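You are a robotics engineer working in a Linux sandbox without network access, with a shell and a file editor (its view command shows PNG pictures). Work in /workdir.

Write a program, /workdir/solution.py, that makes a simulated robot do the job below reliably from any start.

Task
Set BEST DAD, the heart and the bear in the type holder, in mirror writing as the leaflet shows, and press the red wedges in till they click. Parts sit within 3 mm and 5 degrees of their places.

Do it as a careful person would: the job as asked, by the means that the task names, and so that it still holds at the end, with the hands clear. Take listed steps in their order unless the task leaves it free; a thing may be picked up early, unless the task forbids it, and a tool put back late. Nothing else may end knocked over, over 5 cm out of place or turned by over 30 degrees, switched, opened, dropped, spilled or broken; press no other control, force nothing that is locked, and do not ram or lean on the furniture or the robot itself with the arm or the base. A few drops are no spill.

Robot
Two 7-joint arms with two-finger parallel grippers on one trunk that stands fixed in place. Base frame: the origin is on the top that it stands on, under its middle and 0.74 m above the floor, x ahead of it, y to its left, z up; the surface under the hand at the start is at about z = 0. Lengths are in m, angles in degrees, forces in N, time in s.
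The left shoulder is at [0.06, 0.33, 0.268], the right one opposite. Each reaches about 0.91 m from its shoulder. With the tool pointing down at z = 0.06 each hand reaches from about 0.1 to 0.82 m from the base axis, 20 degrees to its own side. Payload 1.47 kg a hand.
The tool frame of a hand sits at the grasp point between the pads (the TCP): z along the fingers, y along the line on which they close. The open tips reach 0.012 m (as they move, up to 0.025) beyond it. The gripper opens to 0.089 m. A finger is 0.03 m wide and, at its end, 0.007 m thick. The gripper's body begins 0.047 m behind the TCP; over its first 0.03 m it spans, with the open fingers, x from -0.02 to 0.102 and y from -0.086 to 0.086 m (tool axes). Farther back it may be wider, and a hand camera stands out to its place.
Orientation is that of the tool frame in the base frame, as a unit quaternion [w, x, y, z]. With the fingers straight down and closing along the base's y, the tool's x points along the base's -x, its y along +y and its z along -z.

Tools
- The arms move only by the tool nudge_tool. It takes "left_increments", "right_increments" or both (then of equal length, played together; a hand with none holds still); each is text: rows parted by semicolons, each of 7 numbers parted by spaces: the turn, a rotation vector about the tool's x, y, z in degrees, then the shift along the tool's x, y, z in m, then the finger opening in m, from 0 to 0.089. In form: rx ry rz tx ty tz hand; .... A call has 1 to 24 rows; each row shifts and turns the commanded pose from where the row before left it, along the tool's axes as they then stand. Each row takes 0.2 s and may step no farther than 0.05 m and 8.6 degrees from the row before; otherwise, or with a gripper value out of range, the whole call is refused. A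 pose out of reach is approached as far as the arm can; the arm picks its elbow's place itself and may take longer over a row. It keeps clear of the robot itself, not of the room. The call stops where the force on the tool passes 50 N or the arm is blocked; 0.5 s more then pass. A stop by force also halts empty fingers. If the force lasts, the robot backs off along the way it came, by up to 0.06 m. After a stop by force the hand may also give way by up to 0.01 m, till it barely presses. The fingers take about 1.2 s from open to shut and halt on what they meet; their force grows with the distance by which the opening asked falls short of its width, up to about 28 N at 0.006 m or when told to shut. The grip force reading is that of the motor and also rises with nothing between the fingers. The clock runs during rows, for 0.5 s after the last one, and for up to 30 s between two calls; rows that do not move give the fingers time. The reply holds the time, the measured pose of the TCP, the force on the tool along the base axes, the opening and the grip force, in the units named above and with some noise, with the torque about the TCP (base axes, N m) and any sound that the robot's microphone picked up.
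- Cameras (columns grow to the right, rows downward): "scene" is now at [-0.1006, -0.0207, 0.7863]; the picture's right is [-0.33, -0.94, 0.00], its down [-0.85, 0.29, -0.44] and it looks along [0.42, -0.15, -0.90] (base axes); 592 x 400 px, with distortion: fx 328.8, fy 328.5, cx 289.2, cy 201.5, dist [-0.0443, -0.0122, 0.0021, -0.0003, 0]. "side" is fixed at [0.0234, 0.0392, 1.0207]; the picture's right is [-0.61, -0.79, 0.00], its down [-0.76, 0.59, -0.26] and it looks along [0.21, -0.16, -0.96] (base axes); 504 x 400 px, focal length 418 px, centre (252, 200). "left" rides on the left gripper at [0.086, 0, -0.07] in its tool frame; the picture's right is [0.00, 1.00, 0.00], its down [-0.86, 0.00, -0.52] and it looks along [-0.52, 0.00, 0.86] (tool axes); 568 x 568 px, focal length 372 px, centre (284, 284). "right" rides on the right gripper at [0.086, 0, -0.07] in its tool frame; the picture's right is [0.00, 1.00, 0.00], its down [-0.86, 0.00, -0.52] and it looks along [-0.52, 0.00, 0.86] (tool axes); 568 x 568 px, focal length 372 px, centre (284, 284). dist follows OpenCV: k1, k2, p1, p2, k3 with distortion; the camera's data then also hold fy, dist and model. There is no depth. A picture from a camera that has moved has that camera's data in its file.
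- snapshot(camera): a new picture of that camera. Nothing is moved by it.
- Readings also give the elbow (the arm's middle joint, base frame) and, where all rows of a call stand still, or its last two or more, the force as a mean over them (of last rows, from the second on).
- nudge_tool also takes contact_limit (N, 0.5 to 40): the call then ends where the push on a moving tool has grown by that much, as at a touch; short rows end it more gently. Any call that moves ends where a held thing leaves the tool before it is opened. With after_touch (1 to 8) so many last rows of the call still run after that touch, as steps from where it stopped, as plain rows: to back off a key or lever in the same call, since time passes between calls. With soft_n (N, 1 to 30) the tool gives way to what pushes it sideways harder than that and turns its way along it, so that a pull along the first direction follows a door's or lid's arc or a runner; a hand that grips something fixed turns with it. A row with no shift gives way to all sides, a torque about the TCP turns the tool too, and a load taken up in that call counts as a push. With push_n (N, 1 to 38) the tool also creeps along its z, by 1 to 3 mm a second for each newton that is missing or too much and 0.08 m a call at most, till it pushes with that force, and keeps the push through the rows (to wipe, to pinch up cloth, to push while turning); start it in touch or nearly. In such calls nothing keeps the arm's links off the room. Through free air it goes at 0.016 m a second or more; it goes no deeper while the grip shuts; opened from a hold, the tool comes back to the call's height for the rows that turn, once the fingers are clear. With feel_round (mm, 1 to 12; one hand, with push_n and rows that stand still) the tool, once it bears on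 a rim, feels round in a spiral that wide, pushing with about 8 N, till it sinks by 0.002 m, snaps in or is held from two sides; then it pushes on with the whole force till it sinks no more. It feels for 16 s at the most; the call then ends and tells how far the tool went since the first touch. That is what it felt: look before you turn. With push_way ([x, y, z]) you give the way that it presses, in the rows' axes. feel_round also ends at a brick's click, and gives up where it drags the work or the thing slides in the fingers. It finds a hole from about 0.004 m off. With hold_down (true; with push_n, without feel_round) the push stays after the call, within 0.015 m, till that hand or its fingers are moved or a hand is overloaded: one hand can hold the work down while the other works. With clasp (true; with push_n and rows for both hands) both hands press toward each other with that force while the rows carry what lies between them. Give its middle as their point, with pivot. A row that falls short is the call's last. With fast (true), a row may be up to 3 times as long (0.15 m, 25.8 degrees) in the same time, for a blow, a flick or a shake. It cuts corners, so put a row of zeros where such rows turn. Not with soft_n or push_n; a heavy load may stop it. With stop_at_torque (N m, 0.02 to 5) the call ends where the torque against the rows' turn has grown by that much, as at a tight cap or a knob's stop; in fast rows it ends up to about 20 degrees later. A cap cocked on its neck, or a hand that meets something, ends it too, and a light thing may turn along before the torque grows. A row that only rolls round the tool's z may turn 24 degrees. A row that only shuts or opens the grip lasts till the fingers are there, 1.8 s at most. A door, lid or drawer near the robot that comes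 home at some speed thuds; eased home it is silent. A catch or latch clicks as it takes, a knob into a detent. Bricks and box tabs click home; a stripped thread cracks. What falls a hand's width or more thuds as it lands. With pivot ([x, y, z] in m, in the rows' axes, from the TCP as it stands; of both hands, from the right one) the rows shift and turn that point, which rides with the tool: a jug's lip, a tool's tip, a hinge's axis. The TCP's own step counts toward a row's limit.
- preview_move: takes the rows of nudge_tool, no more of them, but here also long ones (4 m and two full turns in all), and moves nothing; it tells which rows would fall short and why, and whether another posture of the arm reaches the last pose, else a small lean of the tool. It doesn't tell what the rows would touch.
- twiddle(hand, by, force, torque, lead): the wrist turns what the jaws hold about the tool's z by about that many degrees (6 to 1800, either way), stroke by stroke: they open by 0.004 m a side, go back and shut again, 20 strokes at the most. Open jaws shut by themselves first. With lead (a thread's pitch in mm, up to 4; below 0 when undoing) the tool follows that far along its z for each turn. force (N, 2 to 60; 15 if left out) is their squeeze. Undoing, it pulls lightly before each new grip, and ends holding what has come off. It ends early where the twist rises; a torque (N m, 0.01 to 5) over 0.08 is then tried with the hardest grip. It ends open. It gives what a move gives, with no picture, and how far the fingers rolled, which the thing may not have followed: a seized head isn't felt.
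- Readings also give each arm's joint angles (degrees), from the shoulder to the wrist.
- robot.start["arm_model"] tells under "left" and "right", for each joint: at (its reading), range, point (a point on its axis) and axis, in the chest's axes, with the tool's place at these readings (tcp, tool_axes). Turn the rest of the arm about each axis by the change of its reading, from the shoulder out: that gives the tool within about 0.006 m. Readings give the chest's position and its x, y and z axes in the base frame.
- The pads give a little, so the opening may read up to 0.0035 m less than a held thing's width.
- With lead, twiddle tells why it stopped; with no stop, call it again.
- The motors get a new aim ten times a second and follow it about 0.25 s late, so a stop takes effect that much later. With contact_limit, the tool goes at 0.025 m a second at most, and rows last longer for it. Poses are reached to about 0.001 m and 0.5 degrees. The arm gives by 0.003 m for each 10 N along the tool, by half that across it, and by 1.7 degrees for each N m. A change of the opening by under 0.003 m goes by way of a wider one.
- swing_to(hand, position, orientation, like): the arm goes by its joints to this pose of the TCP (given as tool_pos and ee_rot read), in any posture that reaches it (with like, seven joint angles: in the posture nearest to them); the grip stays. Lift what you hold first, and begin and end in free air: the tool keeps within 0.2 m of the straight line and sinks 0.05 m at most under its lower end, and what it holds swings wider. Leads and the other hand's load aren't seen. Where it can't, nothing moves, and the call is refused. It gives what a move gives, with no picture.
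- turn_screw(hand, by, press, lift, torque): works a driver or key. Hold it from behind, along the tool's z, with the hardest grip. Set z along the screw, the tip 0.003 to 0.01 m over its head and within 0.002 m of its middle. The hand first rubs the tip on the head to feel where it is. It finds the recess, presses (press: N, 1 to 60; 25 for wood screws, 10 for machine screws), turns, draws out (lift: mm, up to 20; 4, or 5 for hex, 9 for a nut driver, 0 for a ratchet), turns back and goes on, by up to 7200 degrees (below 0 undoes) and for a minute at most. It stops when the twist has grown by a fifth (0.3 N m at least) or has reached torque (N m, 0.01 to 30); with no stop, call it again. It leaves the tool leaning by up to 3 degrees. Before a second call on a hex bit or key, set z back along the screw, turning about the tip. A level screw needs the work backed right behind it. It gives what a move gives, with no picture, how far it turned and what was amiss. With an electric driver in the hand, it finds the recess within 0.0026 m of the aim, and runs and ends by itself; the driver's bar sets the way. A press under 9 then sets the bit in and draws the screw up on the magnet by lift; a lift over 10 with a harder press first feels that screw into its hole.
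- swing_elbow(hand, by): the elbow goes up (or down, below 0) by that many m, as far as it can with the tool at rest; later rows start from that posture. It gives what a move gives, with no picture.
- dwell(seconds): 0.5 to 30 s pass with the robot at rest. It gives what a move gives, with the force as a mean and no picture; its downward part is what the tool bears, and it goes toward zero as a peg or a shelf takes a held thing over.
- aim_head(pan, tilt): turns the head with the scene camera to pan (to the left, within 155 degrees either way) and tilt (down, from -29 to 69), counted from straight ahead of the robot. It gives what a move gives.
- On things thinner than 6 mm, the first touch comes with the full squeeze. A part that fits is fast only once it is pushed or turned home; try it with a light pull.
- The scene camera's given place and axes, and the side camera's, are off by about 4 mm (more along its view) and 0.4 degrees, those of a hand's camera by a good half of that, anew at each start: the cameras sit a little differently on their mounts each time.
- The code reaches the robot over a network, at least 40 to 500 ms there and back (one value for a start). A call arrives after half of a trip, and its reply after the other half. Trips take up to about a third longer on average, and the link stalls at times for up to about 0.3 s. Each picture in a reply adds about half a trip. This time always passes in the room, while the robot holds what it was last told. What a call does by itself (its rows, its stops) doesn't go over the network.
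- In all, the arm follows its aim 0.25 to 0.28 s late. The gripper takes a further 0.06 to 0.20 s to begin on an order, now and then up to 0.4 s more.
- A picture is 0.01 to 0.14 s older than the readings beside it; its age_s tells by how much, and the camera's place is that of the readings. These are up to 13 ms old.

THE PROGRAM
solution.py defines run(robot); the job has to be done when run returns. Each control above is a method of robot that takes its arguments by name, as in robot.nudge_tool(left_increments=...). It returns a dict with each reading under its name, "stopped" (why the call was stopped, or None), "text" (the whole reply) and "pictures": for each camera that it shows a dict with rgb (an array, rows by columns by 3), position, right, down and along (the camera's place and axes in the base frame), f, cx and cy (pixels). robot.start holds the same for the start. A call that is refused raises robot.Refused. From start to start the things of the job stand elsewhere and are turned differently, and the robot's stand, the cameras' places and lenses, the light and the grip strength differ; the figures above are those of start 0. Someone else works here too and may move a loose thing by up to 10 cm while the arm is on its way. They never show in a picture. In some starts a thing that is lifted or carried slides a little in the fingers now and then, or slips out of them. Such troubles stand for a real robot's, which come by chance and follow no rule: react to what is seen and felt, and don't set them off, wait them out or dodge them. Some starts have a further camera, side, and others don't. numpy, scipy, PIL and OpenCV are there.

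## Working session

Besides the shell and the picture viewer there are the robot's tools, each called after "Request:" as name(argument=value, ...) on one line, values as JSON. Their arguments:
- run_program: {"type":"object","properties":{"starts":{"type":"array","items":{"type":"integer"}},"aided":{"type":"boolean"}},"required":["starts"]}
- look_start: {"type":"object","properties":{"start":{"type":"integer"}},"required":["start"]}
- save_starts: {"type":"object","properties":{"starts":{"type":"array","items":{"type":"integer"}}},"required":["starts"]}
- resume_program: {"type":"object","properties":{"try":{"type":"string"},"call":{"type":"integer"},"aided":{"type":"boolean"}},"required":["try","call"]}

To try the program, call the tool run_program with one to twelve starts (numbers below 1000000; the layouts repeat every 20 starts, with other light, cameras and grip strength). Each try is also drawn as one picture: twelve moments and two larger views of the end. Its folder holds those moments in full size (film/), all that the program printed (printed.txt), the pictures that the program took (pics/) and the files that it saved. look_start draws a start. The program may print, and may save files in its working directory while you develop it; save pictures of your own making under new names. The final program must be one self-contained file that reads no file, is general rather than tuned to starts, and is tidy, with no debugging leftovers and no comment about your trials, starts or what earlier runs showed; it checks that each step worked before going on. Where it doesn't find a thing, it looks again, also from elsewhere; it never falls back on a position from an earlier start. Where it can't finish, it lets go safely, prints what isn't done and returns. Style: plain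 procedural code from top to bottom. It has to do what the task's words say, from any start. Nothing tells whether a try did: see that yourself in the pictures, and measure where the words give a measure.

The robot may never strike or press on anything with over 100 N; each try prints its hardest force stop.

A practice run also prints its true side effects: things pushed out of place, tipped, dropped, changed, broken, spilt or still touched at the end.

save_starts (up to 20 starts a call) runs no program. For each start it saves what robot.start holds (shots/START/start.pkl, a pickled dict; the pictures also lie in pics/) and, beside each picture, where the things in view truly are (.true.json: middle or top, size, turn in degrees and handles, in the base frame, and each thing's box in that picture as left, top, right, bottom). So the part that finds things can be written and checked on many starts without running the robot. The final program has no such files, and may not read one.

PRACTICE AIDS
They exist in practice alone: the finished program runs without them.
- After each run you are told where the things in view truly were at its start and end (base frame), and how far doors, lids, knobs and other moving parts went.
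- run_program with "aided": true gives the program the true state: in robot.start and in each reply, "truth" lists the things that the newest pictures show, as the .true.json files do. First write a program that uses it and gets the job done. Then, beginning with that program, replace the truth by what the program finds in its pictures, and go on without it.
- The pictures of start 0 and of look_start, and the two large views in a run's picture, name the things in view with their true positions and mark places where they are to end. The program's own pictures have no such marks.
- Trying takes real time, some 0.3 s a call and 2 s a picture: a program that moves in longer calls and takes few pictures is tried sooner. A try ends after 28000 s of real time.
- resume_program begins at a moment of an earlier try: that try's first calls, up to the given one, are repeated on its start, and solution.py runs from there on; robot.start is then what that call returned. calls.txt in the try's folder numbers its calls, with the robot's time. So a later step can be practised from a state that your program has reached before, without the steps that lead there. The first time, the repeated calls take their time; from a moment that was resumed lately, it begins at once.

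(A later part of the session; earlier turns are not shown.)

```bash
cd /workdir && cat src/e_move.py src/f_plan.py
```

```text
# ---------------------------------------------------------------- moving a hand

TRAVEL_HEIGHT = 0.047
CEILING = 0.29  # the highest TCP at which the wrist stays well under the wall shelf
UPPER_ARM, FOREARM = np.hypot(0.293, 0.0525), np.hypot(0.3425, 0.0775)


def command(job, name, **arguments):
    job["reply"] = getattr(job["robot"], name)(**arguments)
    job["clicks"] += any(word in str(job["reply"].get("heard")) for word in ("snap", "click"))
    return job["reply"]


def measured_pose(job, hand):
    w, x, y, z = job["reply"][hand["side"] + "_ee_rot"]
    return make_pose(job["reply"][hand["side"] + "_tool_pos"], Rotation.from_quat([x, y, z, w]).as_matrix())


def between(start, end, pace):
    """Poses after start up to end, at most pace and 8 degrees apart, with shorter steps at both ends."""
    angles, shift = tool_angles(start), end[:3, 3] - start[:3, 3]
    change = wrapped(tool_angles(end) - angles)
    count = int(np.ceil(max(np.linalg.norm(shift) / pace, np.abs(change).sum() / 8) - 1e-3))
    steps = np.array([0.4] + [1.0] * count + [0.4]) if count else np.ones(1)
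    return [tool_pose(start[:3, 3] + share * shift, *(angles + share * change)) for share in steps.cumsum() / steps.sum()]


def increments(hand, poses):
    rows = []
    for before, after in zip(poses, poses[1:]):
        step = inverse(before) @ after
        rows.append([*Rotation.from_matrix(step[:3, :3]).as_rotvec(degrees=True), *step[:3, 3], hand["width"]])
    return {hand["side"] + "_increments": "; ".join(" ".join(f"{value:.6f}" for value in row) for row in rows)}


def rebase(job, hand, planned):
    """Go on from where the hand really is; a slight difference in its turn is only noise, and is left out."""
    pose = measured_pose(job, hand)
    hand["aim"] = pose if difference(pose, planned)[1] > 0.7 else make_pose(pose[:3, 3], planned[:3, :3])


def move(job, hand, poses, pace=0.045, rest=0, **options):
    """Move through the poses and stay for rest rows; tells whether nothing stopped the hand."""
    steps = [hand["aim"]]
    for pose in poses:
        steps += between(steps[-1], pose, pace)
    steps += steps[-1:] * rest
    hand["parked"] = False
    for first in range(0, len(steps) - 1, 24):
        reply = command(job, "nudge_tool", **increments(hand, steps[first:first + 25]), **options)
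        if reply["stopped"] or "out of reach" in reply["text"] or "push_n" in options:
            rebase(job, hand, steps[-1])
            return False
    hand["aim"] = steps[-1]
    return True


def settle(job, hand, tolerance):
    """Correct till the readings bear the aim out, after a move that ended at rest."""
    pose = hand["aim"]
    for _ in range(3):
        real = measured_pose(job, hand)
        if np.linalg.norm((real - pose)[:3, 3] * [1, 1, 0.4]) < tolerance and difference(real, pose)[1] < 0.7:
            break
        rebase(job, hand, pose)
        if not move(job, hand, [pose], pace=0.02, rest=2):
            return False
    return True


def set_opening(job, hand, width):
    hand["width"] = width
    move(job, hand, [], rest=2)


def outer_points(width, load):
    points = hand_points(width, 0.013)
    if load is None:
        return points
    half = SIZES[load["kind"]] / 2
    return np.vstack([points, transform(load["pose"], box_points(-half, half, 0.03))])


def raised(job, pose, points):
    """The pose lifted, if need be, till the points pass over everything that lies on the table."""
    tops = [part["pose"][2, 3] + half_height(part["kind"], part["pose"][:3, :3]) + 0.01 for part in job["parts"]]
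    return shifted(pose, [0, 0, max(max([TRAVEL_HEIGHT] + tops) - transform(pose, points)[:, 2].min(), 0)])


def plain_posture(hand, pose):
    """The joint angles that reach the pose with the elbow straight up; the fifth is given without its sign."""
    sign, axis = SIDES[hand["side"]], pose[:3, 2]
    flange = transform(pose, [0, 0, -0.247]) - [*hand["shoulder"], 0.268]
    forearm = flange * [1, 1, 0]
    for _ in range(4):
        outward = forearm - forearm @ axis * axis
        wrist = flange - 0.076 * outward / np.linalg.norm(outward)
        bearing, level, span = np.arctan2(wrist[1], wrist[0]), np.hypot(*wrist[:2]), np.linalg.norm(wrist)
        cosine = (UPPER_ARM ** 2 + span ** 2 - FOREARM ** 2) / (2 * UPPER_ARM * span)
        rise = np.arctan2(wrist[2], level) + np.arccos(min(max(cosine, -1), 1))
        slope = np.arctan2(wrist[2] - UPPER_ARM * np.sin(rise), level - UPPER_ARM * np.cos(rise)) - 0.2225
        forearm = np.array([np.cos(bearing) * np.cos(slope), np.sin(bearing) * np.cos(slope), np.sin(slope)])
    x, y, z = forearm @ pose[:3, :3]
    twist = np.arccos(np.clip((z * forearm[2] - axis[2]) / (np.hypot(x, y) * np.cos(slope)), -1, 1))
    return np.degrees([-sign * bearing, np.pi / 2 - 0.1773 - rise, 0, rise + 0.1773 - slope, twist,
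                       np.arctan2(np.hypot(x, y), z), sign * np.arctan2(y, x)])


def posture_fits(hand, pose):
    """Whether the plain posture keeps clear of the joints' stops, of the stretched wrist and of the other shoulder."""
    *_, elbow, twist, bend, roll = plain_posture(hand, pose)
    body, flange = transform(pose, [[0, 0, -0.05], [0, 0, -0.247]]) - [*hand["shoulder"] * [1, -1], 0]
    apart = np.hypot(*body[:2]) > 0.2 and np.hypot(*flange[:2]) > np.interp(flange[2], [0.32, 0.4], [0.205, 0.26])
    return apart and 50 < elbow < 178.5 and twist < 115 and bend > 15 and abs(roll) < 166


def steps_along(poses):
    return (pose for before, after in zip(poses, poses[1:]) for pose in between(before, after, 0.03))


def routes(job, hand, start, end, points):
    """Free ways between two poses, as lists of poses: straight if possible, else turning at a place in between.

    A load swings lower while the hand tilts, so each way is lifted by as much as it would dip.
    """
    first, last = raised(job, start, points), raised(job, end, points)
    angles = tool_angles(first)
    short = wrapped(tool_angles(last) - angles)
    grid = [np.array([x, y]) for x in (0.2, 0.27, 0.34, 0.41) for y in np.arange(-0.35, 0.36, 0.1)]
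    stops = sorted(grid + [first[:2, 3], last[:2, 3]],
                   key=lambda stop: np.linalg.norm(stop - first[:2, 3]) + np.linalg.norm(stop - last[:2, 3]))
    margin = min(0.015, *(hand_clearance(job, pose, points) - 0.001 for pose in (start, first, last)))
    leans = (1, 0) if np.abs([angles[1], angles[1] + short[1]]).max() > 5 else (1,)
    for stop, lean, change in product([None] + stops[:20], leans, (short, short - [np.copysign(360, short[0]), 0, 0])):
        begin, finish = (pose[:3, 3] if stop is None else np.append(stop, pose[2, 3]) for pose in (first, last))
        turning = [tool_pose(begin + share * (finish - begin), *(angles + share * change) * [1, lean, lean])
                   for share in np.linspace(0, 1, int(np.abs(change).max() / 120) + 2)]
        way = [first] + [raised(job, pose, points) for pose in turning] + [last]
        if all(posture_fits(hand, pose) and hand_clearance(job, pose, points) > margin
               for pose in dropwhile(lambda pose: not posture_fits(hand, pose), steps_along([start] + way))):
            dip = max(raised(job, pose, points)[2, 3] - pose[2, 3] for pose in steps_along(way))
            way = [shifted(pose, [0, 0, round(dip, 3)]) for pose in way] + [last]
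            yield [pose for pose, before in zip(way, [start] + way) if not np.allclose(pose, before, atol=1e-5)]


def reachable(job, hand, poses):
    return "every row is in reach" in job["robot"].preview_move(**increments(hand, [hand["aim"]] + poses))["text"]


def find_route(job, hand, end, width, load, before=()):
    """A way to above the end pose that the arm can follow, and on down to it, after going through the poses before."""
    start = before[-1] if before else hand["aim"]
    if not posture_fits(hand, end):
        return None
    for way in islice(routes(job, hand, start, end, outer_points(width, load)), 3):
        if reachable(job, hand, [*before, *way, end]):
            return way
    return None


def travel(job, hand, end, width):
    """Go to the pose, or to above it where it is low, with this finger opening."""
    way = find_route(job, hand, end, width, hand["load"])
    if way is None:
        return False
    hand["width"] = width
    return move(job, hand, way, rest=3)


def lift(job, hand):
    return move(job, hand, [raised(job, hand["aim"], outer_points(hand["width"], hand["load"]))], pace=0.02)


def station(job, hand, pose):
    """The place in free air nearest to the pose where this arm has room to change its posture."""
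    ring = np.array([[0.14 * np.cos(angle), 0.14 * np.sin(angle), 0] for angle in np.arange(12) * np.pi / 6])
    other_shoulder = hand["shoulder"] * [1, -1]
    height = CEILING if job["leaflet"] is None else np.clip(pose[2, 3], 0.16, CEILING)
    places = [np.array([x, y, height]) for x in np.arange(0.21, 0.34, 0.04) for y in np.arange(-0.56, 0.57, 0.04)]
    return next(place for place in sorted(places, key=lambda place: np.linalg.norm(place - pose[:3, 3]))
                if 0.28 < np.linalg.norm(place[:2] - hand["shoulder"]) < 0.6
                and np.linalg.norm(place[:2] - other_shoulder) > 0.3 and room_clearance(job, place + ring) > 0)


def bearing_of(hand, place):
    return np.degrees(np.arctan2(place[1] - hand["shoulder"][1], place[0] - hand["shoulder"][0]))


def swing(job, hand, place, yaw):
    """Change to the plain posture at the place, with the fingers down and as near this yaw as the wrist allows."""
    middle = bearing_of(hand, place) + 180
    pose = tool_pose(place, middle + np.clip(wrapped(yaw - middle), -145, 145))
    x, y, z, w = Rotation.from_matrix(pose[:3, :3]).as_quat().tolist()
    try:
        command(job, "swing_to", hand=hand["side"], position=place.tolist(), orientation=[w, x, y, z],
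                like=plain_posture(hand, pose).tolist())
    except job["robot"].Refused:
        return
    command(job, "dwell", seconds=0.5)
    rebase(job, hand, pose)


def unwind(job, hand, yaw):
    """Go to the nearest station, rising first if the arm can, and take the plain posture there."""
    lift(job, hand)
    aim, place = hand["aim"], station(job, hand, hand["aim"])
    corners = ([*aim[:2, 3], max(aim[2, 3], 0.16)], [*place[:2], aim[2, 3]])
    ways = [[make_pose(stop, aim[:3, :3]) for stop in (corner, place)] for corner in corners]
    move(job, hand, next((way for way in ways if reachable(job, hand, way)), ways[0]), rest=1)
    if hand["aim"][2, 3] < 0.14:
        raise RuntimeError(f"the {hand['side']} arm can't rise")
    swing(job, hand, place, yaw)


def fly(job, hand, end, width=WIDE_OPEN):
    """Travel with an empty hand; as rows let the elbow wander, take the plain posture again near the end."""
    joints = np.array(job["reply"][hand["side"] + "_joint angles"])
    distance, angle = difference(hand["aim"], end)
    plain = np.abs(joints - plain_posture(hand, hand["aim"]))[[0, 2, 3, 5, 6]].max() < 25
    if plain and distance < 0.2 and angle < 100 and travel(job, hand, end, width):
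        return True
    place, yaw = station(job, hand, end), tool_angles(end)[0]
    for _ in range(2):
        roll = wrapped(tool_angles(hand["aim"])[0] - bearing_of(hand, hand["aim"][:3, 3]) - 180)
        if travel(job, hand, tool_pose(place, bearing_of(hand, place) + 180 + np.clip(roll, -130, 130)), width):
            swing(job, hand, place, yaw)
            break
        unwind(job, hand, yaw)
    return travel(job, hand, end, width)


def park(job, hand):
    sign = SIDES[hand["side"]]
    if not (hand["parked"] or fly(job, hand, tool_pose([0.29, 0.56 * sign, CEILING], 120 * sign))):
        raise RuntimeError(f"the {hand['side']} arm is blocked")
    hand["parked"] = True


def take_turn(job, hand):
    """Only one hand works at a time; the other one waits at its side."""
    for other in job["hands"].values():
        if other is not hand:
            park(job, other)


def look(job, hand):
    """A picture from the camera of a hand at rest, placed by that hand's readings."""
    side = hand["side"]
    picture = job["robot"].snapshot(camera=side)["pictures"][side]
    picture = {**picture, "position": transform(measured_pose(job, hand), CAMERA_MOUNT[:3, 3])}
    return {**make_view(picture, hand["mount"], job["reply"][side + "_width"]), "side": side}


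# ---------------------------------------------------------------- the places in the holder

POCKETS = [(-0.001, 0.085, 0.021, ["B", "E", "S", "T", "wedge"]),  # left end, right end, middle line and parts
           (-0.014, 0.085, -0.021, ["D", "A", "D", "heart", "wedge"]),
           (-0.066, -0.0249, 0.0, ["bear"]),
           (-0.0845, -0.065, 0.0, ["wedge"])]


def list_seats():
    """Mirror writing runs from the right end of a row to the left; the wedges come last."""
    seats = []
    for left, right, ahead, kinds in POCKETS:
        for kind in kinds:
            width, _, height = SIZES[kind]
            right -= width + 0.0001
            seats.append({"kind": kind, "pose": make_pose([right + width / 2, ahead, height / 2 - SLOT_DEPTH]),
                          "gap": min((right - left) / 2, 0.003), "row": ahead, "used": False, "filled": False,
                          "clicked": False})
    return sorted(seats, key=lambda seat: seat["kind"] == "wedge")


def seated_parts(job):
    return [{"kind": seat["kind"], "pose": job["holder"] @ seat["pose"]} for seat in job["seats"] if seat["filled"]]


# ---------------------------------------------------------------- choosing grips

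FINGER_SETBACK = 0.0025


def obstacles(job, part):
    """Boxes round everything on the table but this part."""
    parts = [other for other in job["parts"] if other is not part] + seated_parts(job)
    foot = levelled(job["holder"], BOARD_SIZE[2])
    return [(job["board"], BOARD_SIZE), (foot, HOLDER_SIZE * [1, 1, 2]), (foot, HOLDER_SIZE + [0.016, 0.016, 0.0])] + [
        (other["pose"], SIZES[other["kind"]] + [0, 0, 2 * RELIEF]) for other in parts]


def clearance(job, tool, width, part):
    """How far the hand stays from everything but the part; the leaflet and the columns count 3 mm nearer."""
    points = transform(tool, hand_points(round(width, 3)))
    low = points[points[:, 2] < max(points[:, 2].min() + 0.001, 0.046)]
    middle = low.mean(0)
    extent = np.linalg.norm(low - middle, axis=1).max() + 0.01
    gaps = [box_distance(low, pose, size) for pose, size in obstacles(job, part)
            if np.linalg.norm(pose[:3, 3] - middle) < extent + np.linalg.norm(size) / 2]
    return min(hand_clearance(job, tool, hand_points(round(width, 3))) - 0.003, low[:, 2].min(), *gaps)


def finger_ends(half, upright, turns):
    """Where the finger tips may end on a box with these half sizes, as (aside, height, pitch, pitch after, merit).

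    Without turns they come from above, also set off to one side or leaning; with turns they cut across one edge so far
    that they stay clear of the table both before and after a quarter turn.
    """
    def tip_line(pitch):
        return FINGER_HALF_WIDTH * np.cos(np.radians(pitch)), FINGER_HALF_WIDTH * abs(np.sin(np.radians(pitch)))

    def across_edge(pitch):
        return np.sign(pitch) * (0.003 + tip_line(pitch)[0] - half[0]), 0.003 + tip_line(pitch)[1] - half[2], pitch

    if turns is not None:
        return [(*across_edge(pitch), pitch - 90 * np.sign(pitch), 0.0) for pitch in turns]
    deep = 0.013 - half[2] if upright else half[2] - 0.009
    flush = FINGER_HALF_WIDTH + FINGER_SETBACK - min(half[0], 0.012)
    straight = [(aside, height, 0, 0, deep - height - 0.1 * abs(aside)) for height in (deep, half[2] - 0.0055)
                for aside in (0, flush, -flush, flush + 0.004, -flush - 0.004)]
    leaning = [(shift - np.sign(pitch) * tip_line(pitch)[0], deep + tip_line(pitch)[1], pitch, pitch, merit)
               for pitch, shift, merit in ((28, 0, -0.006), (-28, 0, -0.008), (-36, -0.006, -0.013))]
    return straight + leaning + [(*across_edge(pitch), pitch, -0.012) for pitch in (-40, 42, 58)]


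def grips(job, hand, part, turning):
    """Free grips on the part, best first; if turning, such that a quarter turn brings its face up."""
    found = []
    for axes in sorted(SQUARE_TURNS, key=lambda axes: -part["pose"][2, :3] @ axes[:, 2])[:4]:
        half = SIZES[part["kind"]] @ np.abs(axes) / 2
        turns = [pitch for pitch in (60, -30) if axes[2, 0] == np.sign(pitch) or axes[2, 2] < 0] if turning else None
        for aside, height, pitch, pitch_after, merit in finger_ends(half, face_up(part), turns):
            tips = part["pose"] @ make_pose([0, 0, 0], axes) @ tool_pose([aside, 0, height], 0, pitch)
            tool = nudged(tips, [0, 0, -tip_reach(2 * half[1]), 0, 0, 0])
            load = {"kind": part["kind"], "pose": inverse(tool) @ part["pose"], "span": 2 * half[1],
                    "least": 2 * half[1] - 0.002}
            merit -= abs(wrapped(tool_angles(tool)[0] - tool_angles(hand["aim"])[0])) * 5e-6
            if not posture_fits(hand, tool) or clearance(job, tool, load["span"], part) < 0.0015:
                continue
            for play in (0.006, 0.0035):
                width = load["span"] + 2 * play
                room = clearance(job, tool, width, part)
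                if room > 0.0015:
                    found.append({"tool": tool, "width": width, "load": load, "pitch_after": pitch_after,
                                  "merit": merit + min(room, 0.005) + 0.5 * play})
                if room > 0.004:
                    break
    return sorted(found, key=lambda grip: -grip["merit"])


def loose_grips(job, hand, part):
    """Grips from straight above, best first, on a part that lies askew or deep; it may turn as the fingers shut."""
    half, found = SIZES[part["kind"]] / 2, []
    surface = transform(part["pose"], box_points(-half, half, 0.0015))
    for yaw, aside, depth in product(range(0, 360, 15), (0, 0.008, -0.008, 0.014, -0.014), np.arange(3, 20, 2) / 1000):
        tips = nudged(tool_pose([*part["pose"][:2, 3], surface[:, 2].max() - depth], yaw), [aside, 0, 0, 0, 0, 0])
        local = transform(inverse(tips), surface)
        caught, deeper = (local[(np.abs(local[:, 0]) < FINGER_HALF_WIDTH) & (local[:, 2] < end)] for end in (-0.001, 0.002))
        if len(caught) < 10:
            continue
        low, high = caught[:, 1].min(), caught[:, 1].max()
        first, second = (caught[np.abs(caught[:, 1] - end) < 0.0015].mean(0) for end in (low, high))
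        skew = np.linalg.norm((second - first)[::2]) / max(high - low, 0.001)
        if not 0.013 < high - low < 0.07 or skew > 0.6 or max(low - deeper[:, 1].min(), deeper[:, 1].max() - high) > 0.0016:
            continue
        span = high - low
        tool = nudged(tips, [0, (low + high) / 2, -tip_reach(span), 0, 0, 0])
        load = {"kind": part["kind"], "pose": inverse(tool) @ part["pose"], "span": span, "least": 0.014}
        for width in (span + 0.008, span + 0.004) if posture_fits(hand, tool) else ():
            room = min(clearance(job, tool, opening, part) for opening in (width, span, span - 0.006))
            if room > 0.0006:
                merit = min(room, 0.003) + 0.4 * depth - 0.02 * skew - 0.1 * abs(aside) + 0.3 * (width - span)
                found.append({"tool": tool, "width": width, "load": load, "pitch_after": 0, "merit": merit})
                break
    yield from sorted(found, key=lambda grip: -grip["merit"])


def entry_pose(job, seat, load, depth=0.0):
    """The tool pose that holds the load in its seat, at the seat's gap from the right-hand neighbour."""
    return nudged(job["holder"] @ seat["pose"], [-seat["gap"], 0, -depth, 0, 0, 0]) @ inverse(load["pose"])


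def seat_clearance(job, seat, load, part):
    tool = job["holder"] @ seat["pose"] @ inverse(load["pose"])
    return min(clearance(job, tool, width, part) for width in (load["span"], load["span"] + 0.007))


def setting_grips(job, hand, part, seat):
    """Grips with which the part can go straight into its seat, the fingers lying along the row."""
    for grip in grips(job, hand, part, False):
        for spin in (0, 180) if part["kind"] == "wedge" else (0,):
            load = {**grip["load"], "pose": grip["load"]["pose"] @ make_pose([0, 0, 0], turn("z", spin))}
            if (abs(load["pose"][1, 1]) > 0.9 and posture_fits(hand, entry_pose(job, seat, load))
                    and seat_clearance(job, seat, load, part) > 0.0005):
                yield {**grip, "load": load}


def free_spots(job, hand, part):
    """Level places in easy reach where the part would have most room round it."""
    radius = np.linalg.norm(SIZES[part["kind"]][:2]) / 2
    spots = []
    for right in np.arange(-0.33, 0.331, 0.022):
        for ahead in np.arange(-0.2, 0.11, 0.022):
            beyond = (np.abs([right, ahead]) - BOARD_SIZE[:2] / 2).max()
            spot = np.append(transform(job["board"], [right, ahead, 0])[:2], BOARD_SIZE[2] * (beyond < 0))
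            room = min(room_clearance(job, spot[None]) - 0.03,
                       *(box_distance(spot, pose, size) for pose, size in obstacles(job, part)[1:]))
            if not -radius - 0.006 < beyond < radius + 0.02 and room > radius + 0.008:
                own, other = (np.linalg.norm(spot[:2] - hand["shoulder"] * [1, sign]) for sign in (1, -1))
                strain = max(abs(own - 0.42) - 0.1, 0) + max(0.33 - other, 0)
                cost = 0.05 * np.linalg.norm(spot - part["pose"][:3, 3]) + 0.7 * strain + 0.1 * abs(right)
                spots.append((cost - min(room, 0.07), spot))
    chosen = []
    for _, spot in sorted(spots, key=lambda entry: entry[0]):
        if all(np.linalg.norm(spot - other) > 0.04 for other in chosen):
            chosen.append(spot)
    return chosen[:6]


def landings(job, hand, part, grip):
    """Tool poses that put the gripped part down flat on a free spot."""
    for spot in free_spots(job, hand, part):
        for change in sorted(range(-150, 181, 30), key=abs):
            tool = tool_pose(spot, tool_angles(grip["tool"])[0] + change, grip["pitch_after"])
            lying = tool @ grip["load"]["pose"]
            tool = shifted(tool, spot - lying[:3, 3] + [0, 0, half_height(part["kind"], lying[:3, :3])])
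            if posture_fits(hand, tool) and clearance(job, tool, grip["width"], part) > 0.0025:
                yield tool


def can_carry(job, hand, grip, end):
    return any(routes(job, hand, grip["tool"], end, outer_points(grip["load"]["span"], grip["load"])))


def line_up(job, hand, grip, ends):
    """Bring the hand over the grip; gives the first of the end poses to which the arm can carry the part from there."""
    for number, end in enumerate(end for end in ends if can_carry(job, hand, grip, end)):
        if number == 0 and not fly(job, hand, grip["tool"], grip["width"]):
            break
        if find_route(job, hand, end, grip["load"]["span"], grip["load"], [grip["tool"]]) is not None:
            return end
    return None


def would_serve(job, hand, part, pose, seat):
    """Whether this hand could do the next step with the part lying at this pose."""
    moved = {**part, "pose": pose}
    then = {**job, "parts": [moved if other is part else other for other in job["parts"]]}
    if not face_up(moved):
        return bool(grips(then, hand, moved, True))
    return any(can_carry(then, hand, grip, entry_pose(then, seat, grip["load"]))
               for grip in islice(setting_grips(then, hand, moved, seat), 2))


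def plan_shift(job, hand, part, turning, seat=None):
    """A grip and a landing that turn the part over by a quarter, or else just bring it to a better place."""
    square = [] if askew(part) else grips(job, hand, part, turning)[:6]
    hands = sorted(job["hands"].values(), key=lambda other: other is not hand)
    for grip in chain(square, () if turning or seat and square else islice(loose_grips(job, hand, part), 6)):
        useful = (tool for tool in islice(landings(job, hand, part, grip), 30) if not (seat and square)
                  or any(would_serve(job, taker, part, tool @ grip["load"]["pose"], seat) for taker in hands))
        tool = line_up(job, hand, grip, islice(useful, 6))
        if tool is not None:
            return grip, tool
    return None
```

```bash
cd /workdir && cat src/g_job.py; cat devlog.py
```

```text
# ---------------------------------------------------------------- looking round

def survey_views(job, ahead):
    """Pictures of the whole table from both hands, high above it."""
    views = []
    for hand in sorted(job["hands"].values(), key=lambda hand: hand["parked"]):
        take_turn(job, hand)
        sign = SIDES[hand["side"]]
        for aside in sorted((0.4, 0.22, 0.04), reverse=hand["parked"]):
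            if fly(job, hand, tool_pose([ahead, aside * sign, CEILING], 90 * sign, 14)):
                views.append(look(job, hand))
    return views


def viewpoint(place, yaw, pitch, distance):
    return nudged(tool_pose(place, yaw, pitch), [0, 0, -distance, 0, 0, 0])


def can_look_from(job, hand, pose):
    return posture_fits(hand, pose) and clearance(job, pose, WIDE_OPEN, None) > 0.006


def holder_views(job, hand):
    take_turn(job, hand)
    views = []
    for yaw, pitch, distance in ((80, 0, 0.1), (160, 20, 0.13), (180, -10, 0.07), (255, 0, 0.1)):
        pose = viewpoint(job["holder"][:3, 3], yaw * SIDES[hand["side"]], pitch, distance)
        if can_look_from(job, hand, pose) and fly(job, hand, pose):
            views.append(look(job, hand))
    return views


def calibrate(job, hand):
    """Work out how the hand's camera sits on its mount from pictures of the holder taken from several sides."""
    for _ in range(3):
        views = holder_views(job, hand)
        holder, mount = fit_pose(views, HOLDER_MODEL, job["holder"], HOLDER_SLACK, mount_slack=MOUNT_SLACK, reaches=LONG_REACHES)
        if len(views) >= 3 and match_score(views, HOLDER_MODEL, holder)[1] > 0.6:
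            hand["mount"], job["holder"] = mount, levelled(holder, HOLDER_TOP)
            return views
        park(job, hand)
    raise RuntimeError(f"the {hand['side']} camera doesn't show the holder clearly")


def get_bearings(job):
    for ahead in (0.29, 0.36, 0.43):
        views = survey_views(job, ahead)
        if views and find_furnishings(job, views):
            break
        job["leaflet"] = None
    else:
        raise RuntimeError("the type holder can't be found")
    close_views = [view for hand in sorted(job["hands"].values(), key=lambda hand: hand["parked"]) for view in calibrate(job, hand)]
    for view in views:
        view["camera"] = nudged(view["told"], job["hands"][view["side"]]["mount"])
    find_furnishings(job, views)
    find_parts(job, views + close_views)


def hand_at_work(job):
    return min(job["hands"].values(), key=lambda hand: hand["parked"])


def sits_in_seat(job, views, seat):
    """Whether the views show the right part, the right way round, down in its seat."""
    kind, model = seat["kind"], face_only(FINE_MODELS[seat["kind"]])
    goal = nudged(job["holder"] @ seat["pose"], [-0.0005, 0, 0, 0, 0, 0])
    pose, _ = fit_pose(views, model, goal, [0.001, 0.001, 0.00005, 0.002, 0.002, 0.02], reaches=LONG_REACHES[4:])
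    distance, angle = difference(pose, goal)
    return distance < 0.0016 and angle < 4 and match_score(views, model, pose)[1] > (0.35 if kind == "wedge" else 0.45)


def review_seats(job):
    """Look at the holder from all round. A row that isn't locked counts up to its first part that is out of place."""
    views = holder_views(job, hand_at_work(job))
    if len(views) < 2:
        raise RuntimeError("the holder can't be looked over")
    refit_holder(job, views, [], LONG_REACHES)
    locked, broken = {seat["row"] for seat in job["seats"] if seat["clicked"]}, set()
    for seat in job["seats"]:
        if seat["row"] not in locked:
            seat["filled"] = seat["used"] and seat["row"] not in broken and sits_in_seat(job, views, seat)
        if not seat["filled"]:
            broken.add(seat["row"])
    job["reviewed"] = True
    return views


def look_again(job):
    job["surveys"] += 1
    close_views = review_seats(job)
    find_parts(job, survey_views(job, 0.29 + 0.04 * (job["surveys"] % 3)) + close_views)


def forget(job, part):
    job["parts"] = [other for other in job["parts"] if other is not part]


def is_known(job, part):
    return any(other is part for other in job["parts"])


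def read_closely(job, views, part, others):
    place = part["pose"][:3, 3]
    reading = read_part(job, views, place, 0.009, 0.001, 24)
    if askew(part):
        reading = better(reading, best_reading(views, [(0.0, part["kind"], True, part["pose"])], 1))
    if not clear(reading):
        reading = better(reading, read_part(job, views, place, 0.024, 0.002, 24))
    if not clear(reading) and len(views) > 1:
        reading = better(reading, read_askew(job, views, place, others))
    return reading


def inspect(job, hand, part, yaw):
    """Read the part from close by, from more sides till the reading is clear; tells whether the hand got there."""
    views, yaws, reading = [], [], None
    while len(views) < 4:
        face = part["pose"][:3, 2]

        def awkward(option):
            towards = -np.array([np.cos(np.radians(option[0])), np.sin(np.radians(option[0])), 0])
            novelty = min([90] + [abs(wrapped(option[0] - seen)) for seen in yaws])
            return 0.2 * abs(wrapped(option[0] - yaw)) - novelty - 60 * towards @ face + option[3]

        styles = [(0 if face_up(part) else -15, 0.065, 0), (15, 0.08, 50), (-25, 0.08, 60), (35, 0.08, 100),
                  (15, 0.14, 120)]
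        for option in sorted([(yaw + step, *style) for step in range(0, 360, 30) for style in styles], key=awkward):
            pose = viewpoint(part["pose"][:3, 3], *option[:3])
            if can_look_from(job, hand, pose) and fly(job, hand, pose):
                break
        else:
            break
        yaw = option[0]
        yaws.append(yaw)
        others = [other for other in job["parts"] if other is not part and clear(other)] + seated_parts(job)
        views.append(without(look(job, hand), others))
        reading = read_closely(job, views, part, others)
        if clear(reading):
            part.update(reading)
            if reading["lead"] > 12 and (face_up(reading) or len(views) > 1):
                break
        elif len(views) > 2 and (reading is None or reading["share"] < 0.4):
            break
    if views and (reading is None or reading["share"] < 0.4):
        forget(job, part)
    elif views:
        part.update(reading, inspected=True)
    return bool(views)


# ---------------------------------------------------------------- handling a part

def holding(job, hand):
    return job["reply"][hand["side"] + "_width"] > hand["width"] + 0.003


def let_go(job, hand, width):
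    set_opening(job, hand, width)
    hand["load"] = None
    lift(job, hand)


def approach(job, hand, pose, gap, tolerance):
    """From above the pose, come down to that far over it and line up there."""
    return (move(job, hand, [shifted(pose, [0, 0, gap])], pace=0.005, rest=2, contact_limit=5)
            and settle(job, hand, tolerance))


def pick(job, hand, part, grip):
    """From over the grip, go down, squeeze with full force and lift."""
    if not settle(job, hand, 0.0007):
        return False
    set_opening(job, hand, grip["width"])
    if not approach(job, hand, grip["tool"], 0.0, 0.0008):
        lift(job, hand)
        return False
    hand["load"] = {**grip["load"], "pose": in_hand(job, hand, grip["tool"] @ grip["load"]["pose"])}
    set_opening(job, hand, grip["load"]["least"] - 0.007)
    if not holding(job, hand) or job["reply"][hand["side"] + "_width"] > grip["load"]["span"] + 0.0035:
        let_go(job, hand, grip["width"])
        return False
    forget(job, part)
    if lift(job, hand) and holding(job, hand):
        return True
    empty_hand(job, hand)
    return False


def in_hand(job, hand, pose):
    """How a part at this pose comes to sit in the fingers, which draw it to their middle."""
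    held = inverse(make_pose(measured_pose(job, hand)[:3, 3], hand["aim"][:3, :3])) @ pose
    return shifted(held, [0, -held[1, 3], 0])


def put_down(job, hand, tool):
    """Carry the load to above the tool pose, lower it till it touches and let go; gives the part as it then lies."""
    load = hand["load"]
    if not (travel(job, hand, tool, hand["width"]) and settle(job, hand, 0.001) and holding(job, hand)):
        return None
    if approach(job, hand, tool, 0.005, 0.002):
        move(job, hand, [shifted(tool, [0, 0, -0.006])], pace=0.0015, contact_limit=4)
    part = {"kind": load["kind"], "pose": hand["aim"] @ load["pose"], "share": 0.0, "lead": 0.0, "inspected": False}
    let_go(job, hand, load["span"] + 0.01)
    job["parts"].append(part)
    return part


def empty_hand(job, hand):
    """Put whatever the hand still holds down on a free spot; tells whether it is known where the load went."""
    load = hand["load"]
    if holding(job, hand):
        lift(job, hand)
    part = {"kind": load["kind"], "pose": hand["aim"] @ load["pose"]}
    grip = {"tool": hand["aim"], "load": load, "width": load["span"] + 0.01, "pitch_after": tool_angles(hand["aim"])[1]}
    for tool in landings(job, hand, part, grip):
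        if not holding(job, hand):
            break
        if put_down(job, hand, tool):
            return True
    if holding(job, hand):
        move(job, hand, [shifted(hand["aim"], [0, 0, -TRAVEL_HEIGHT - 0.005])], pace=0.002, contact_limit=3)
    set_opening(job, hand, load["span"] + 0.01)
    hand["load"] = None
    move(job, hand, [shifted(hand["aim"], [0, 0, 0.05])], pace=0.02)
    return False


def refit_holder(job, views, parts, reaches=LONG_REACHES[3:]):
    """The holder has a little play on the board: find it anew in close views, round the given parts."""
    views = [without(view, seated_parts(job) + parts) for view in views]
    slack = [0.002, 0.002, 0.0001, 0.0005, 0.0005, 0.015]
    holder, _ = fit_pose(views, HOLDER_MODEL, job["holder"], slack, reaches=reaches)
    found = match_score(views, HOLDER_MODEL, holder)[1] > 0.5
    if found:
        job["holder"] = levelled(holder, HOLDER_TOP)
    return found


def slid_pose(view, kind, expected):
    """Where the view shows a held part, supposing that it may have slid and swung between the fingers."""
    axes = view["tool"][:3, :3]
    guesses = np.array([make_pose(expected[:3, 3] + [0, 0, drop], axes @ turn("y", swing) @ axes.T @ expected[:3, :3])
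                        for drop in np.arange(-0.008, 0.0041, 0.002) for swing in range(-30, 31, 5)])
    (scores, poses), = slide_models([view], [(COARSE_MODELS[kind], guesses)], expected[:3, 3], 0.008, 0.001)
    fits = [fit_pose([view], FINE_MODELS[kind], pose, [0.002, 0.001, 0.002, 0.01, 0.06, 0.01], axes)[0]
            for pose in [expected, *poses[np.argsort(-scores)[:5]]]]
    return max(fits, key=lambda pose: match_score([view], FINE_MODELS[kind], pose)[0])


def measure_hold(job, hand):
    """Find from one picture how the part sits in the fingers and where the holder is; False if the part has slid."""
    view, load = look(job, hand), hand["load"]
    model, expected = FINE_MODELS[load["kind"]], view["tool"] @ load["pose"]
    firm, _ = fit_pose([view], model, expected, [0.001, 0.0005, 0.00003, 0.001, 0.001, 0.005], expected[:3, :3])
    slid = slid_pose(view, load["kind"], expected)
    (firm_score, firm_share), (slid_score, slid_share) = (match_score([view], model, pose) for pose in (firm, slid))
    distance, angle = difference(firm, slid)
    unmoved = (firm_share > 0.38 and difference(firm, expected)[0] < 0.0018
               and (distance < 0.006 and angle < 4 or firm_score > 0.85 * slid_score))
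    if unmoved or slid_share > 0.42:
        hand["load"] = {**load, "pose": inverse(view["tool"]) @ (firm if unmoved else slid)}
    return unmoved and refit_holder(job, [view], [{"kind": load["kind"], "pose": firm}])


def height_in_seat(job, hand, seat):
    return (measured_pose(job, hand) @ hand["load"]["pose"])[2, 3] - (job["holder"] @ seat["pose"])[2, 3]


def lower_into_seat(job, hand, seat):
    """Bring the load down to the floor of its slot; where it meets the rim, measure again, and at last feel for the slot."""
    clicks = job["clicks"]
    for attempt in range(4):
        if not (travel(job, hand, entry_pose(job, seat, hand["load"]), hand["width"]) and holding(job, hand)):
            return False
        if not measure_hold(job, hand) or seat_clearance(job, seat, hand["load"], None) < -0.0005:
            return False
        entry = entry_pose(job, seat, hand["load"])
        move(job, hand, [raised(job, entry, outer_points(hand["width"], hand["load"]))], rest=2)
        if settle(job, hand, 0.0006) and approach(job, hand, entry, SLOT_DEPTH + 0.002, 0.0004):
            move(job, hand, [shifted(entry, [0, 0, -0.003])], pace=0.0015, contact_limit=5)
        if attempt >= 2 and 0.005 < height_in_seat(job, hand, seat) < SLOT_DEPTH + 0.003 and holding(job, hand):
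            move(job, hand, [], rest=3, push_n=8, feel_round=2)
        if not holding(job, hand):
            return False
        if height_in_seat(job, hand, seat) < 0.005 or job["clicks"] > clicks:
            return True
        if height_in_seat(job, hand, seat) > SLOT_DEPTH + 0.005:
            return False
        lift(job, hand)
    return False


def press_wedge(job, hand, seat):
    """Press on the wedge with the shut finger tips, turned across the row, till it clicks."""
    clicks = job["clicks"]
    top = transform(job["holder"] @ seat["pose"], [-0.002, 0, SIZES["wedge"][2] / 2])
    for yaw in (90, -90):
        tool = viewpoint(top, heading(job["holder"]) + yaw, 0, tip_reach(0.0))
        if job["clicks"] == clicks and posture_fits(hand, tool) and fly(job, hand, tool, 0.0):
            set_opening(job, hand, 0.0)
            move(job, hand, [shifted(tool, [0, 0, -0.003])], pace=0.002, contact_limit=4)
            move(job, hand, [], rest=10, push_n=25)
            lift(job, hand)
    return job["clicks"] > clicks


def check_seat(job, hand, seat):
    """Whether a look from above, or else from the other side, shows the part in its seat."""
    yaw = tool_angles(hand["aim"])[0]
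    for side in (yaw, 180, yaw + 180):
        pose = viewpoint((job["holder"] @ seat["pose"])[:3, 3], side, 15, 0.08)
        if can_look_from(job, hand, pose) and fly(job, hand, pose):
            view = look(job, hand)
            refit_holder(job, [view], [])
            if sits_in_seat(job, [view], seat):
                return True
    return False


def set_in(job, hand, seat):
    """Set the held part into its seat and push it up against its neighbour; tells whether all went as foreseen."""
    clicks = job["clicks"]
    if not lower_into_seat(job, hand, seat):
        empty_hand(job, hand)
        return False
    if seat["kind"] != "wedge":
        move(job, hand, [shifted(hand["aim"], [0, 0, 0.001])], pace=0.002)
        push = job["holder"][:3, 0] * (seat["gap"] + 0.0012)
        move(job, hand, [shifted(hand["aim"], push)], pace=0.001, contact_limit=8)
        job["reviewed"] = False
    let_go(job, hand, hand["load"]["span"] + 0.007)
    seat["used"] = seat["filled"] = True
    if seat["kind"] == "wedge":
        seat["clicked"] = job["clicks"] > clicks or press_wedge(job, hand, seat)
    return seat["clicked"] or check_seat(job, hand, seat)


# ---------------------------------------------------------------- the job

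MOST_EFFORT = 90  # steps without a further seat filled; a look round counts as two


def likeliest_part(job, kind):
    """The loose part most likely to be of this kind: one that is read as such, else one that can't be read yet."""
    def doubt(part):
        return (part["kind"] != kind) * (3 if not face_up(part) else 4 + part["lead"] / 100) + (not face_up(part)) - part["share"]

    options = [part for part in job["parts"] if (part["kind"] == "wedge") == (kind == "wedge")
               and (part["kind"] == kind or not face_up(part) or not part["inspected"] and part["lead"] < 25)]
    return min(options, key=doubt, default=None)


def hands_for(job, part, seat=None):
    """The hands in the order of how well the part lies for them; the one at work is kept if it will do."""
    def cost(hand):
        ready = seat is not None and would_serve(job, hand, part, part["pose"], seat)
        return abs(np.linalg.norm(part["pose"][:2, 3] - hand["shoulder"]) - 0.42) + 0.06 * hand["parked"] - ready

    return sorted(job["hands"].values(), key=cost)


def shift_part(job, hand, part, plan):
    grip, tool = plan
    return pick(job, hand, part, grip) and (put_down(job, hand, tool) is not None or empty_hand(job, hand))


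def clear_away(job, hand, part):
    """Look at the part and take it to a free spot; gives None if this hand can't do that."""
    take_turn(job, hand)
    if not inspect(job, hand, part, tool_angles(hand["aim"])[0]):
        return None
    if not is_known(job, part):
        return True
    in_holder = is_stray(job, part)
    plan = plan_shift(job, hand, part, False)
    return shift_part(job, hand, part, plan) and not in_holder if plan else None


def advance(job, hand, part, seat):
    """Take the part one step on: into its seat, onto its foot or to a better place.

    Gives True if that went as foreseen, False if things have to be looked over, and None if this hand can't do it.
    """
    take_turn(job, hand)
    guess = next(setting_grips(job, hand, part, seat), None) if face_up(part) and part["kind"] == seat["kind"] else None
    if not inspect(job, hand, part, tool_angles(guess["tool"] if guess else hand["aim"])[0]):
        return None
    if not is_known(job, part):
        return False
    if face_up(part) and part["kind"] != seat["kind"] or (part["kind"] == "wedge") != (seat["kind"] == "wedge"):
        return True
    if face_up(part):
        for grip in islice(setting_grips(job, hand, part, seat), 8):
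            if line_up(job, hand, grip, [entry_pose(job, seat, grip["load"])]) is not None:
                return pick(job, hand, part, grip) and set_in(job, hand, seat)
    central = abs(transform(inverse(job["board"]), part["pose"][:3, 3])[0]) < 0.3
    plan = (not face_up(part) and central and plan_shift(job, hand, part, True)
            or plan_shift(job, hand, part, False, seat))
    return shift_part(job, hand, part, plan) if plan else None


def with_either_hand(job, part, action, *seat):
    results = (action(job, hand, part, *seat) for hand in hands_for(job, part, *seat) if is_known(job, part))
    return next((result for result in results if result is not None), None)


def is_stray(job, part):
    """Whether a loose part lies on the holder or against it."""
    half = SIZES[part["kind"]] / 2
    return near_holder(job, transform(part["pose"], box_points(-half, half, 0.012)), 0.007)


def next_step(job, seat):
    """Clear the holder of strays, from the top and the left; then get on with the seat's part, or make room round it."""
    strays = [part for part in job["parts"] if is_stray(job, part)]
    strays.sort(key=lambda part: transform(inverse(job["holder"]), part["pose"][:3, 3]) @ [0.05, 0, -1])
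    part = strays[0] if strays else likeliest_part(job, seat["kind"])
    if part is None:
        return False
    result = with_either_hand(job, part, clear_away) if strays else with_either_hand(job, part, advance, seat)
    for other in sorted(job["parts"], key=lambda other: difference(other["pose"], part["pose"])[0]):
        if result is None and other is not part and difference(other["pose"], part["pose"])[0] < 0.08:
            result = with_either_hand(job, other, clear_away)
    return bool(result)


def fill_seats(job):
    """Fill seat after seat; look everything over after each mishap, and the rows once more before they are locked."""
    most_filled = effort = 0
    while seat := next((seat for seat in job["seats"] if not seat["filled"]), None):
        filled = len(seated_parts(job))
        most_filled, effort = max(filled, most_filled), effort + 1 if filled <= most_filled else 0
        if effort > MOST_EFFORT:
            raise RuntimeError(f"the {seat['kind']} couldn't be set")
        if seat["kind"] == "wedge" and not job["reviewed"]:
            review_seats(job)
            went_well = len(seated_parts(job)) == filled
        else:
            went_well = next_step(job, seat)
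        if not went_well:
            effort += 2
            look_again(job)


def run(robot):
    job = {"robot": robot, "reply": robot.start, "clicks": 0, "surveys": 0, "reviewed": False, "leaflet": None,
           "parts": [], "seats": list_seats(), "hands": {}}
    for side, sign in SIDES.items():
        hand = {"side": side, "shoulder": SHOULDER * [1, sign], "mount": np.zeros(6), "width": WIDE_OPEN,
                "load": None, "parked": False}
        job["hands"][side] = {**hand, "aim": measured_pose(job, hand)}
    try:
        for hand in job["hands"].values():
            unwind(job, hand, 90 * SIDES[hand["side"]])
        get_bearings(job)
        fill_seats(job)
    except (RuntimeError, robot.Refused) as trouble:
        print("Stopped:", trouble)
    try:
        for hand in job["hands"].values():
            if hand["load"]:
                empty_hand(job, hand)
            park(job, hand)
    except (RuntimeError, robot.Refused) as trouble:
        print("The hands aren't parked:", trouble)
    undone = [seat["kind"] + (" not clicked" if seat["filled"] else " not set") for seat in job["seats"]
              if not seat["filled"] or seat["kind"] == "wedge" and not seat["clicked"]]
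    print("Not done: " + ", ".join(undone) if undone else "All parts are set and the three wedges have clicked.")


# ================= development logging (not part of the final program)
import pickle as _pk, time as _tm, traceback as _tb
_J = {}
_LOG = open("log.txt", "w")
def _log(*a):
    j = _J.get("job")
    print("%6.1f" % (j["reply"]["time"] if j else 0), *a, file=_LOG, flush=True)
def _rest(p):
    z = p[2, :3]; k = np.abs(z).argmax()
    return ("+" if z[k] > 0 else "-") + "xyz"[k] + "%d" % np.degrees(np.arccos(min(1, abs(z[k]))))
def _part(p):
    if not isinstance(p, dict): return str(p)
    return "%s %s (%.4f %.4f %.4f) yaw %.1f sc %.0f sh %.2f lead %.0f" % (p["kind"], _rest(p["pose"]), *p["pose"][:3, 3], heading(p["pose"]), p.get("score", 0), p.get("share", 0), p.get("lead", 0))
def _tool(p):
    return "(%.4f %.4f %.4f | %.0f %.0f %.0f)" % (*p[:3, 3], *tool_angles(p))
def _wrap(name, after=None, before=None):
    f = globals()[name]
    def g(*a, **k):
        if before: before(*a, **k)
        t = _tm.process_time(); r = f(*a, **k); _J["cpu_" + name] = _J.get("cpu_" + name, 0) + _tm.process_time() - t
        if after: after(r, *a, **k)
        return r
    globals()[name] = g
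def _cmd(r, job, name, **k):
    _J["job"] = job; _J["n"] = _J.get("n", 0) + 1
    side = k.get("hand") or k.get("camera") or ("left" if "left_increments" in k else "right")
    for line in r["text"].split("\n"):
        if "leant" in line or "slid" in line or "left the" in line: _log("   !!", line)
    if r.get("heard") or r["stopped"] and "contact_limit" not in k or "out of reach" in r["text"] or "push_n" in k:
        _log("   !", name, side, "heard", r.get("heard"), "| stopped", (r["stopped"] or "")[:150], "| w", r[side + "_width"], "F", r[side + "_force"], r["text"][:260].replace("\n", " / ") if "out of reach" in r["text"] or "push_n" in k else "")
    _J["side"] = side
def _mv(r, job, hand, poses, **k):
    if "contact_limit" in k and not (r and k.get("rest")):
        s = hand["side"]; e = (measured_pose(job, hand)[:3, 3] - poses[-1][:3, 3]) * 1000
        _log("     guard", "free" if r else "STOP", "off", np.round(e, 1), "F", job["reply"][s + "_force"], "w", job["reply"][s + "_width"], "" if r or "as much as was asked" in (job["reply"]["stopped"] or "") else (job["reply"]["stopped"] or "reach")[:90])
def _d(a, b):
    d = inverse(a) @ b
    return "%s%s" % (np.round(d[:3, 3] * 1000, 1), np.round(Rotation.from_matrix(d[:3, :3]).as_rotvec(degrees=True), 1))
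def _hold(r, job, hand):
    _log("   hold", r, "pic", _J["pic"], _d(_J["load0"], hand["load"]["pose"]), "free", _J["slid"], "holder", np.round((job["holder"] - _J["h0"])[:2, 3] * 1000, 1), "%.2f" % heading(job["holder"]), "sh", np.round(_J["ms"][-3:], 2))
_wrap("slid_pose", lambda r, view, kind, expected: _J.update(slid=_d(expected, r)))
_wrap("settle", lambda r, job, hand, tol: _log("     settle", r, _J["s0"], "->", "%.1f" % (1000 * difference(measured_pose(job, hand), hand["aim"])[0]), "calls", _J["n"] - _J["n0"]) if _J["n"] - _J["n0"] > 2 or _J["s0"][0] > 3.5 or _J["s0"][1] > 0.7 else None,
      lambda job, hand, tol: _J.update(n0=_J["n"], s0=np.round(np.array(difference(measured_pose(job, hand), hand["aim"])) * [1000, 1], 1)))
_wrap("fit_pose", lambda r, v, m, p, *a, **k: _J.update(fit=(p, r[0])))
def _reach(r, job, hand, poses):
    _J["prev"] = _J.get("prev", 0) + 1
    if not r: _log("     unreachable", hand["side"], _tool(poses[-1]), job["robot"].preview_move(**increments(hand, [hand["aim"]] + poses))["text"][:170].split("(", 1)[-1], "of", len(poses))
def _view(r, picture, mount, width):
    job = _J["job"]; _J["pic"] = _J.get("pic", 0) + 1
    side = min(SIDES, key=lambda s: np.linalg.norm(np.array(job["reply"][s + "_tool_pos"]) - r["tool"][:3, 3]))
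    _pk.dump(({x: y for x, y in job.items() if x not in ("robot", "reply")}, side, picture, {x: y for x, y in job["reply"].items() if x != "pictures"}), open("s%03d.pkl" % _J["pic"], "wb"))
_wrap("make_view", _view)
def _sw(r, job, hand, place, yaw):
    q = np.array(job["reply"][hand["side"] + "_joint angles"]); e = np.abs(q - plain_posture(hand, hand["aim"])).max()
    if e > 12 or np.abs(q - _J["q0"])[:6].max() > 70: _log("     swing", hand["side"], _tool(hand["aim"]), np.round(_J["q0"]).astype(int), np.round(q).astype(int), "off plain %.0f" % e)
_wrap("swing", _sw, lambda job, hand, place, yaw: _J.update(q0=np.array(job["reply"][hand["side"] + "_joint angles"])))
_J["ms"] = []
_wrap("command", _cmd); _wrap("move", _mv); _wrap("reachable", _reach)
_wrap("match_score", lambda r, *a: _J.update(ms=_J["ms"][-20:] + [r[1]]))
_wrap("measure_hold", _hold, lambda job, hand: _J.update(load0=hand["load"]["pose"], h0=job["holder"]))
_wrap("read_part", lambda r, job, views, place, reach, *a: _log("   read pic", _J["pic"], len(views), _part(r)) if a[1] > 12 else None)
_wrap("find_parts", lambda r, job, v: [_log("  found", _part(p)) for p in job["parts"]])
_wrap("find_furnishings", lambda r, job, v: _log("furnishings", r, len(v), "share %.2f" % _J["ms"][-1], *["%s %s %.1f" % (k, np.round(job[k][:2, 3], 4), heading(job[k])) for k in ("board", "holder", "leaflet")]))
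_wrap("calibrate", lambda r, job, hand: _log("calibrated", hand["side"], len(r), np.round(hand["mount"] * 1000, 1), "share %.2f" % _J["ms"][-1], np.round(job["holder"][:2, 3], 4)))
_wrap("set_in", lambda r, job, hand, seat: _log("seat", seat["kind"], "filled", r and seat["filled"], "clicked", seat["clicked"]))
_wrap("review_seats", lambda r, job: _log("review", len(r), "".join(s["kind"][0] if s["filled"] else "." for s in job["seats"]), np.round(job["holder"][:2, 3], 4)))
_wrap("clear_away", lambda r, *a: _log(" clear ->", r), lambda job, hand, part: _log(" clear_away", hand["side"], _part(part)))
_wrap("read_askew", lambda r, job, views, place, o: _log("   askew pic", _J["pic"], len(views), np.round(place, 3), _part(r)))
_wrap("advance", lambda r, *a: _log(" advance ->", r) if r is not True else None, lambda job, hand, part, seat: _log(" advance", seat["kind"], hand["side"], _part(part)))
_wrap("pick", lambda r, job, hand, part, grip: _log("  pick", r, _tool(grip["tool"]), "open %.3f" % grip["width"], "LOOSE" * bool(grip["load"]["least"] == 0.014 and grip["pitch_after"] == 0), "w", job["reply"][hand["side"] + "_width"], "in hand", np.round(grip["load"]["pose"][:3, 3] * 1000, 1)))
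_wrap("put_down", lambda r, job, hand, tool: _log("  put_down", _tool(tool), _part(r)))
_wrap("lower_into_seat", lambda r, job, hand, seat: _log("  lowered", r, "height %.1f" % (1000 * height_in_seat(job, hand, seat))))
_wrap("sits_in_seat", lambda r, job, v, seat: _log("     sits", seat["kind"], r, "pic", _J["pic"], _d(*_J["fit"]), "%.2f" % _J["ms"][-1]) if not r or _J["ms"][-1] < 0.52 or difference(*_J["fit"])[0] > 0.0012 else None)
_wrap("travel", lambda r, job, hand, end, w: None if r else _log("     no travel", hand["side"], _tool(hand["aim"]), _tool(end)))
for _n in ("look_again", "empty_hand", "press_wedge", "unwind"):
    _wrap(_n, None, lambda *a, _n=_n: _log("#", _n))
for _n in ("plan_shift", "grips", "find_route"): _wrap(_n)
_run = run
def run(robot):
    try: _run(robot)
    except Exception: _log(_tb.format_exc()); print(_tb.format_exc()[-600:])
    _log("end calls", _J.get("n"), "previews", _J.get("prev"), "pics", _J.get("pic"), "cpu %.0f" % _tm.process_time(), {k[4:]: round(v) for k, v in _J.items() if k[:4] == "cpu_" and v > 3})
```

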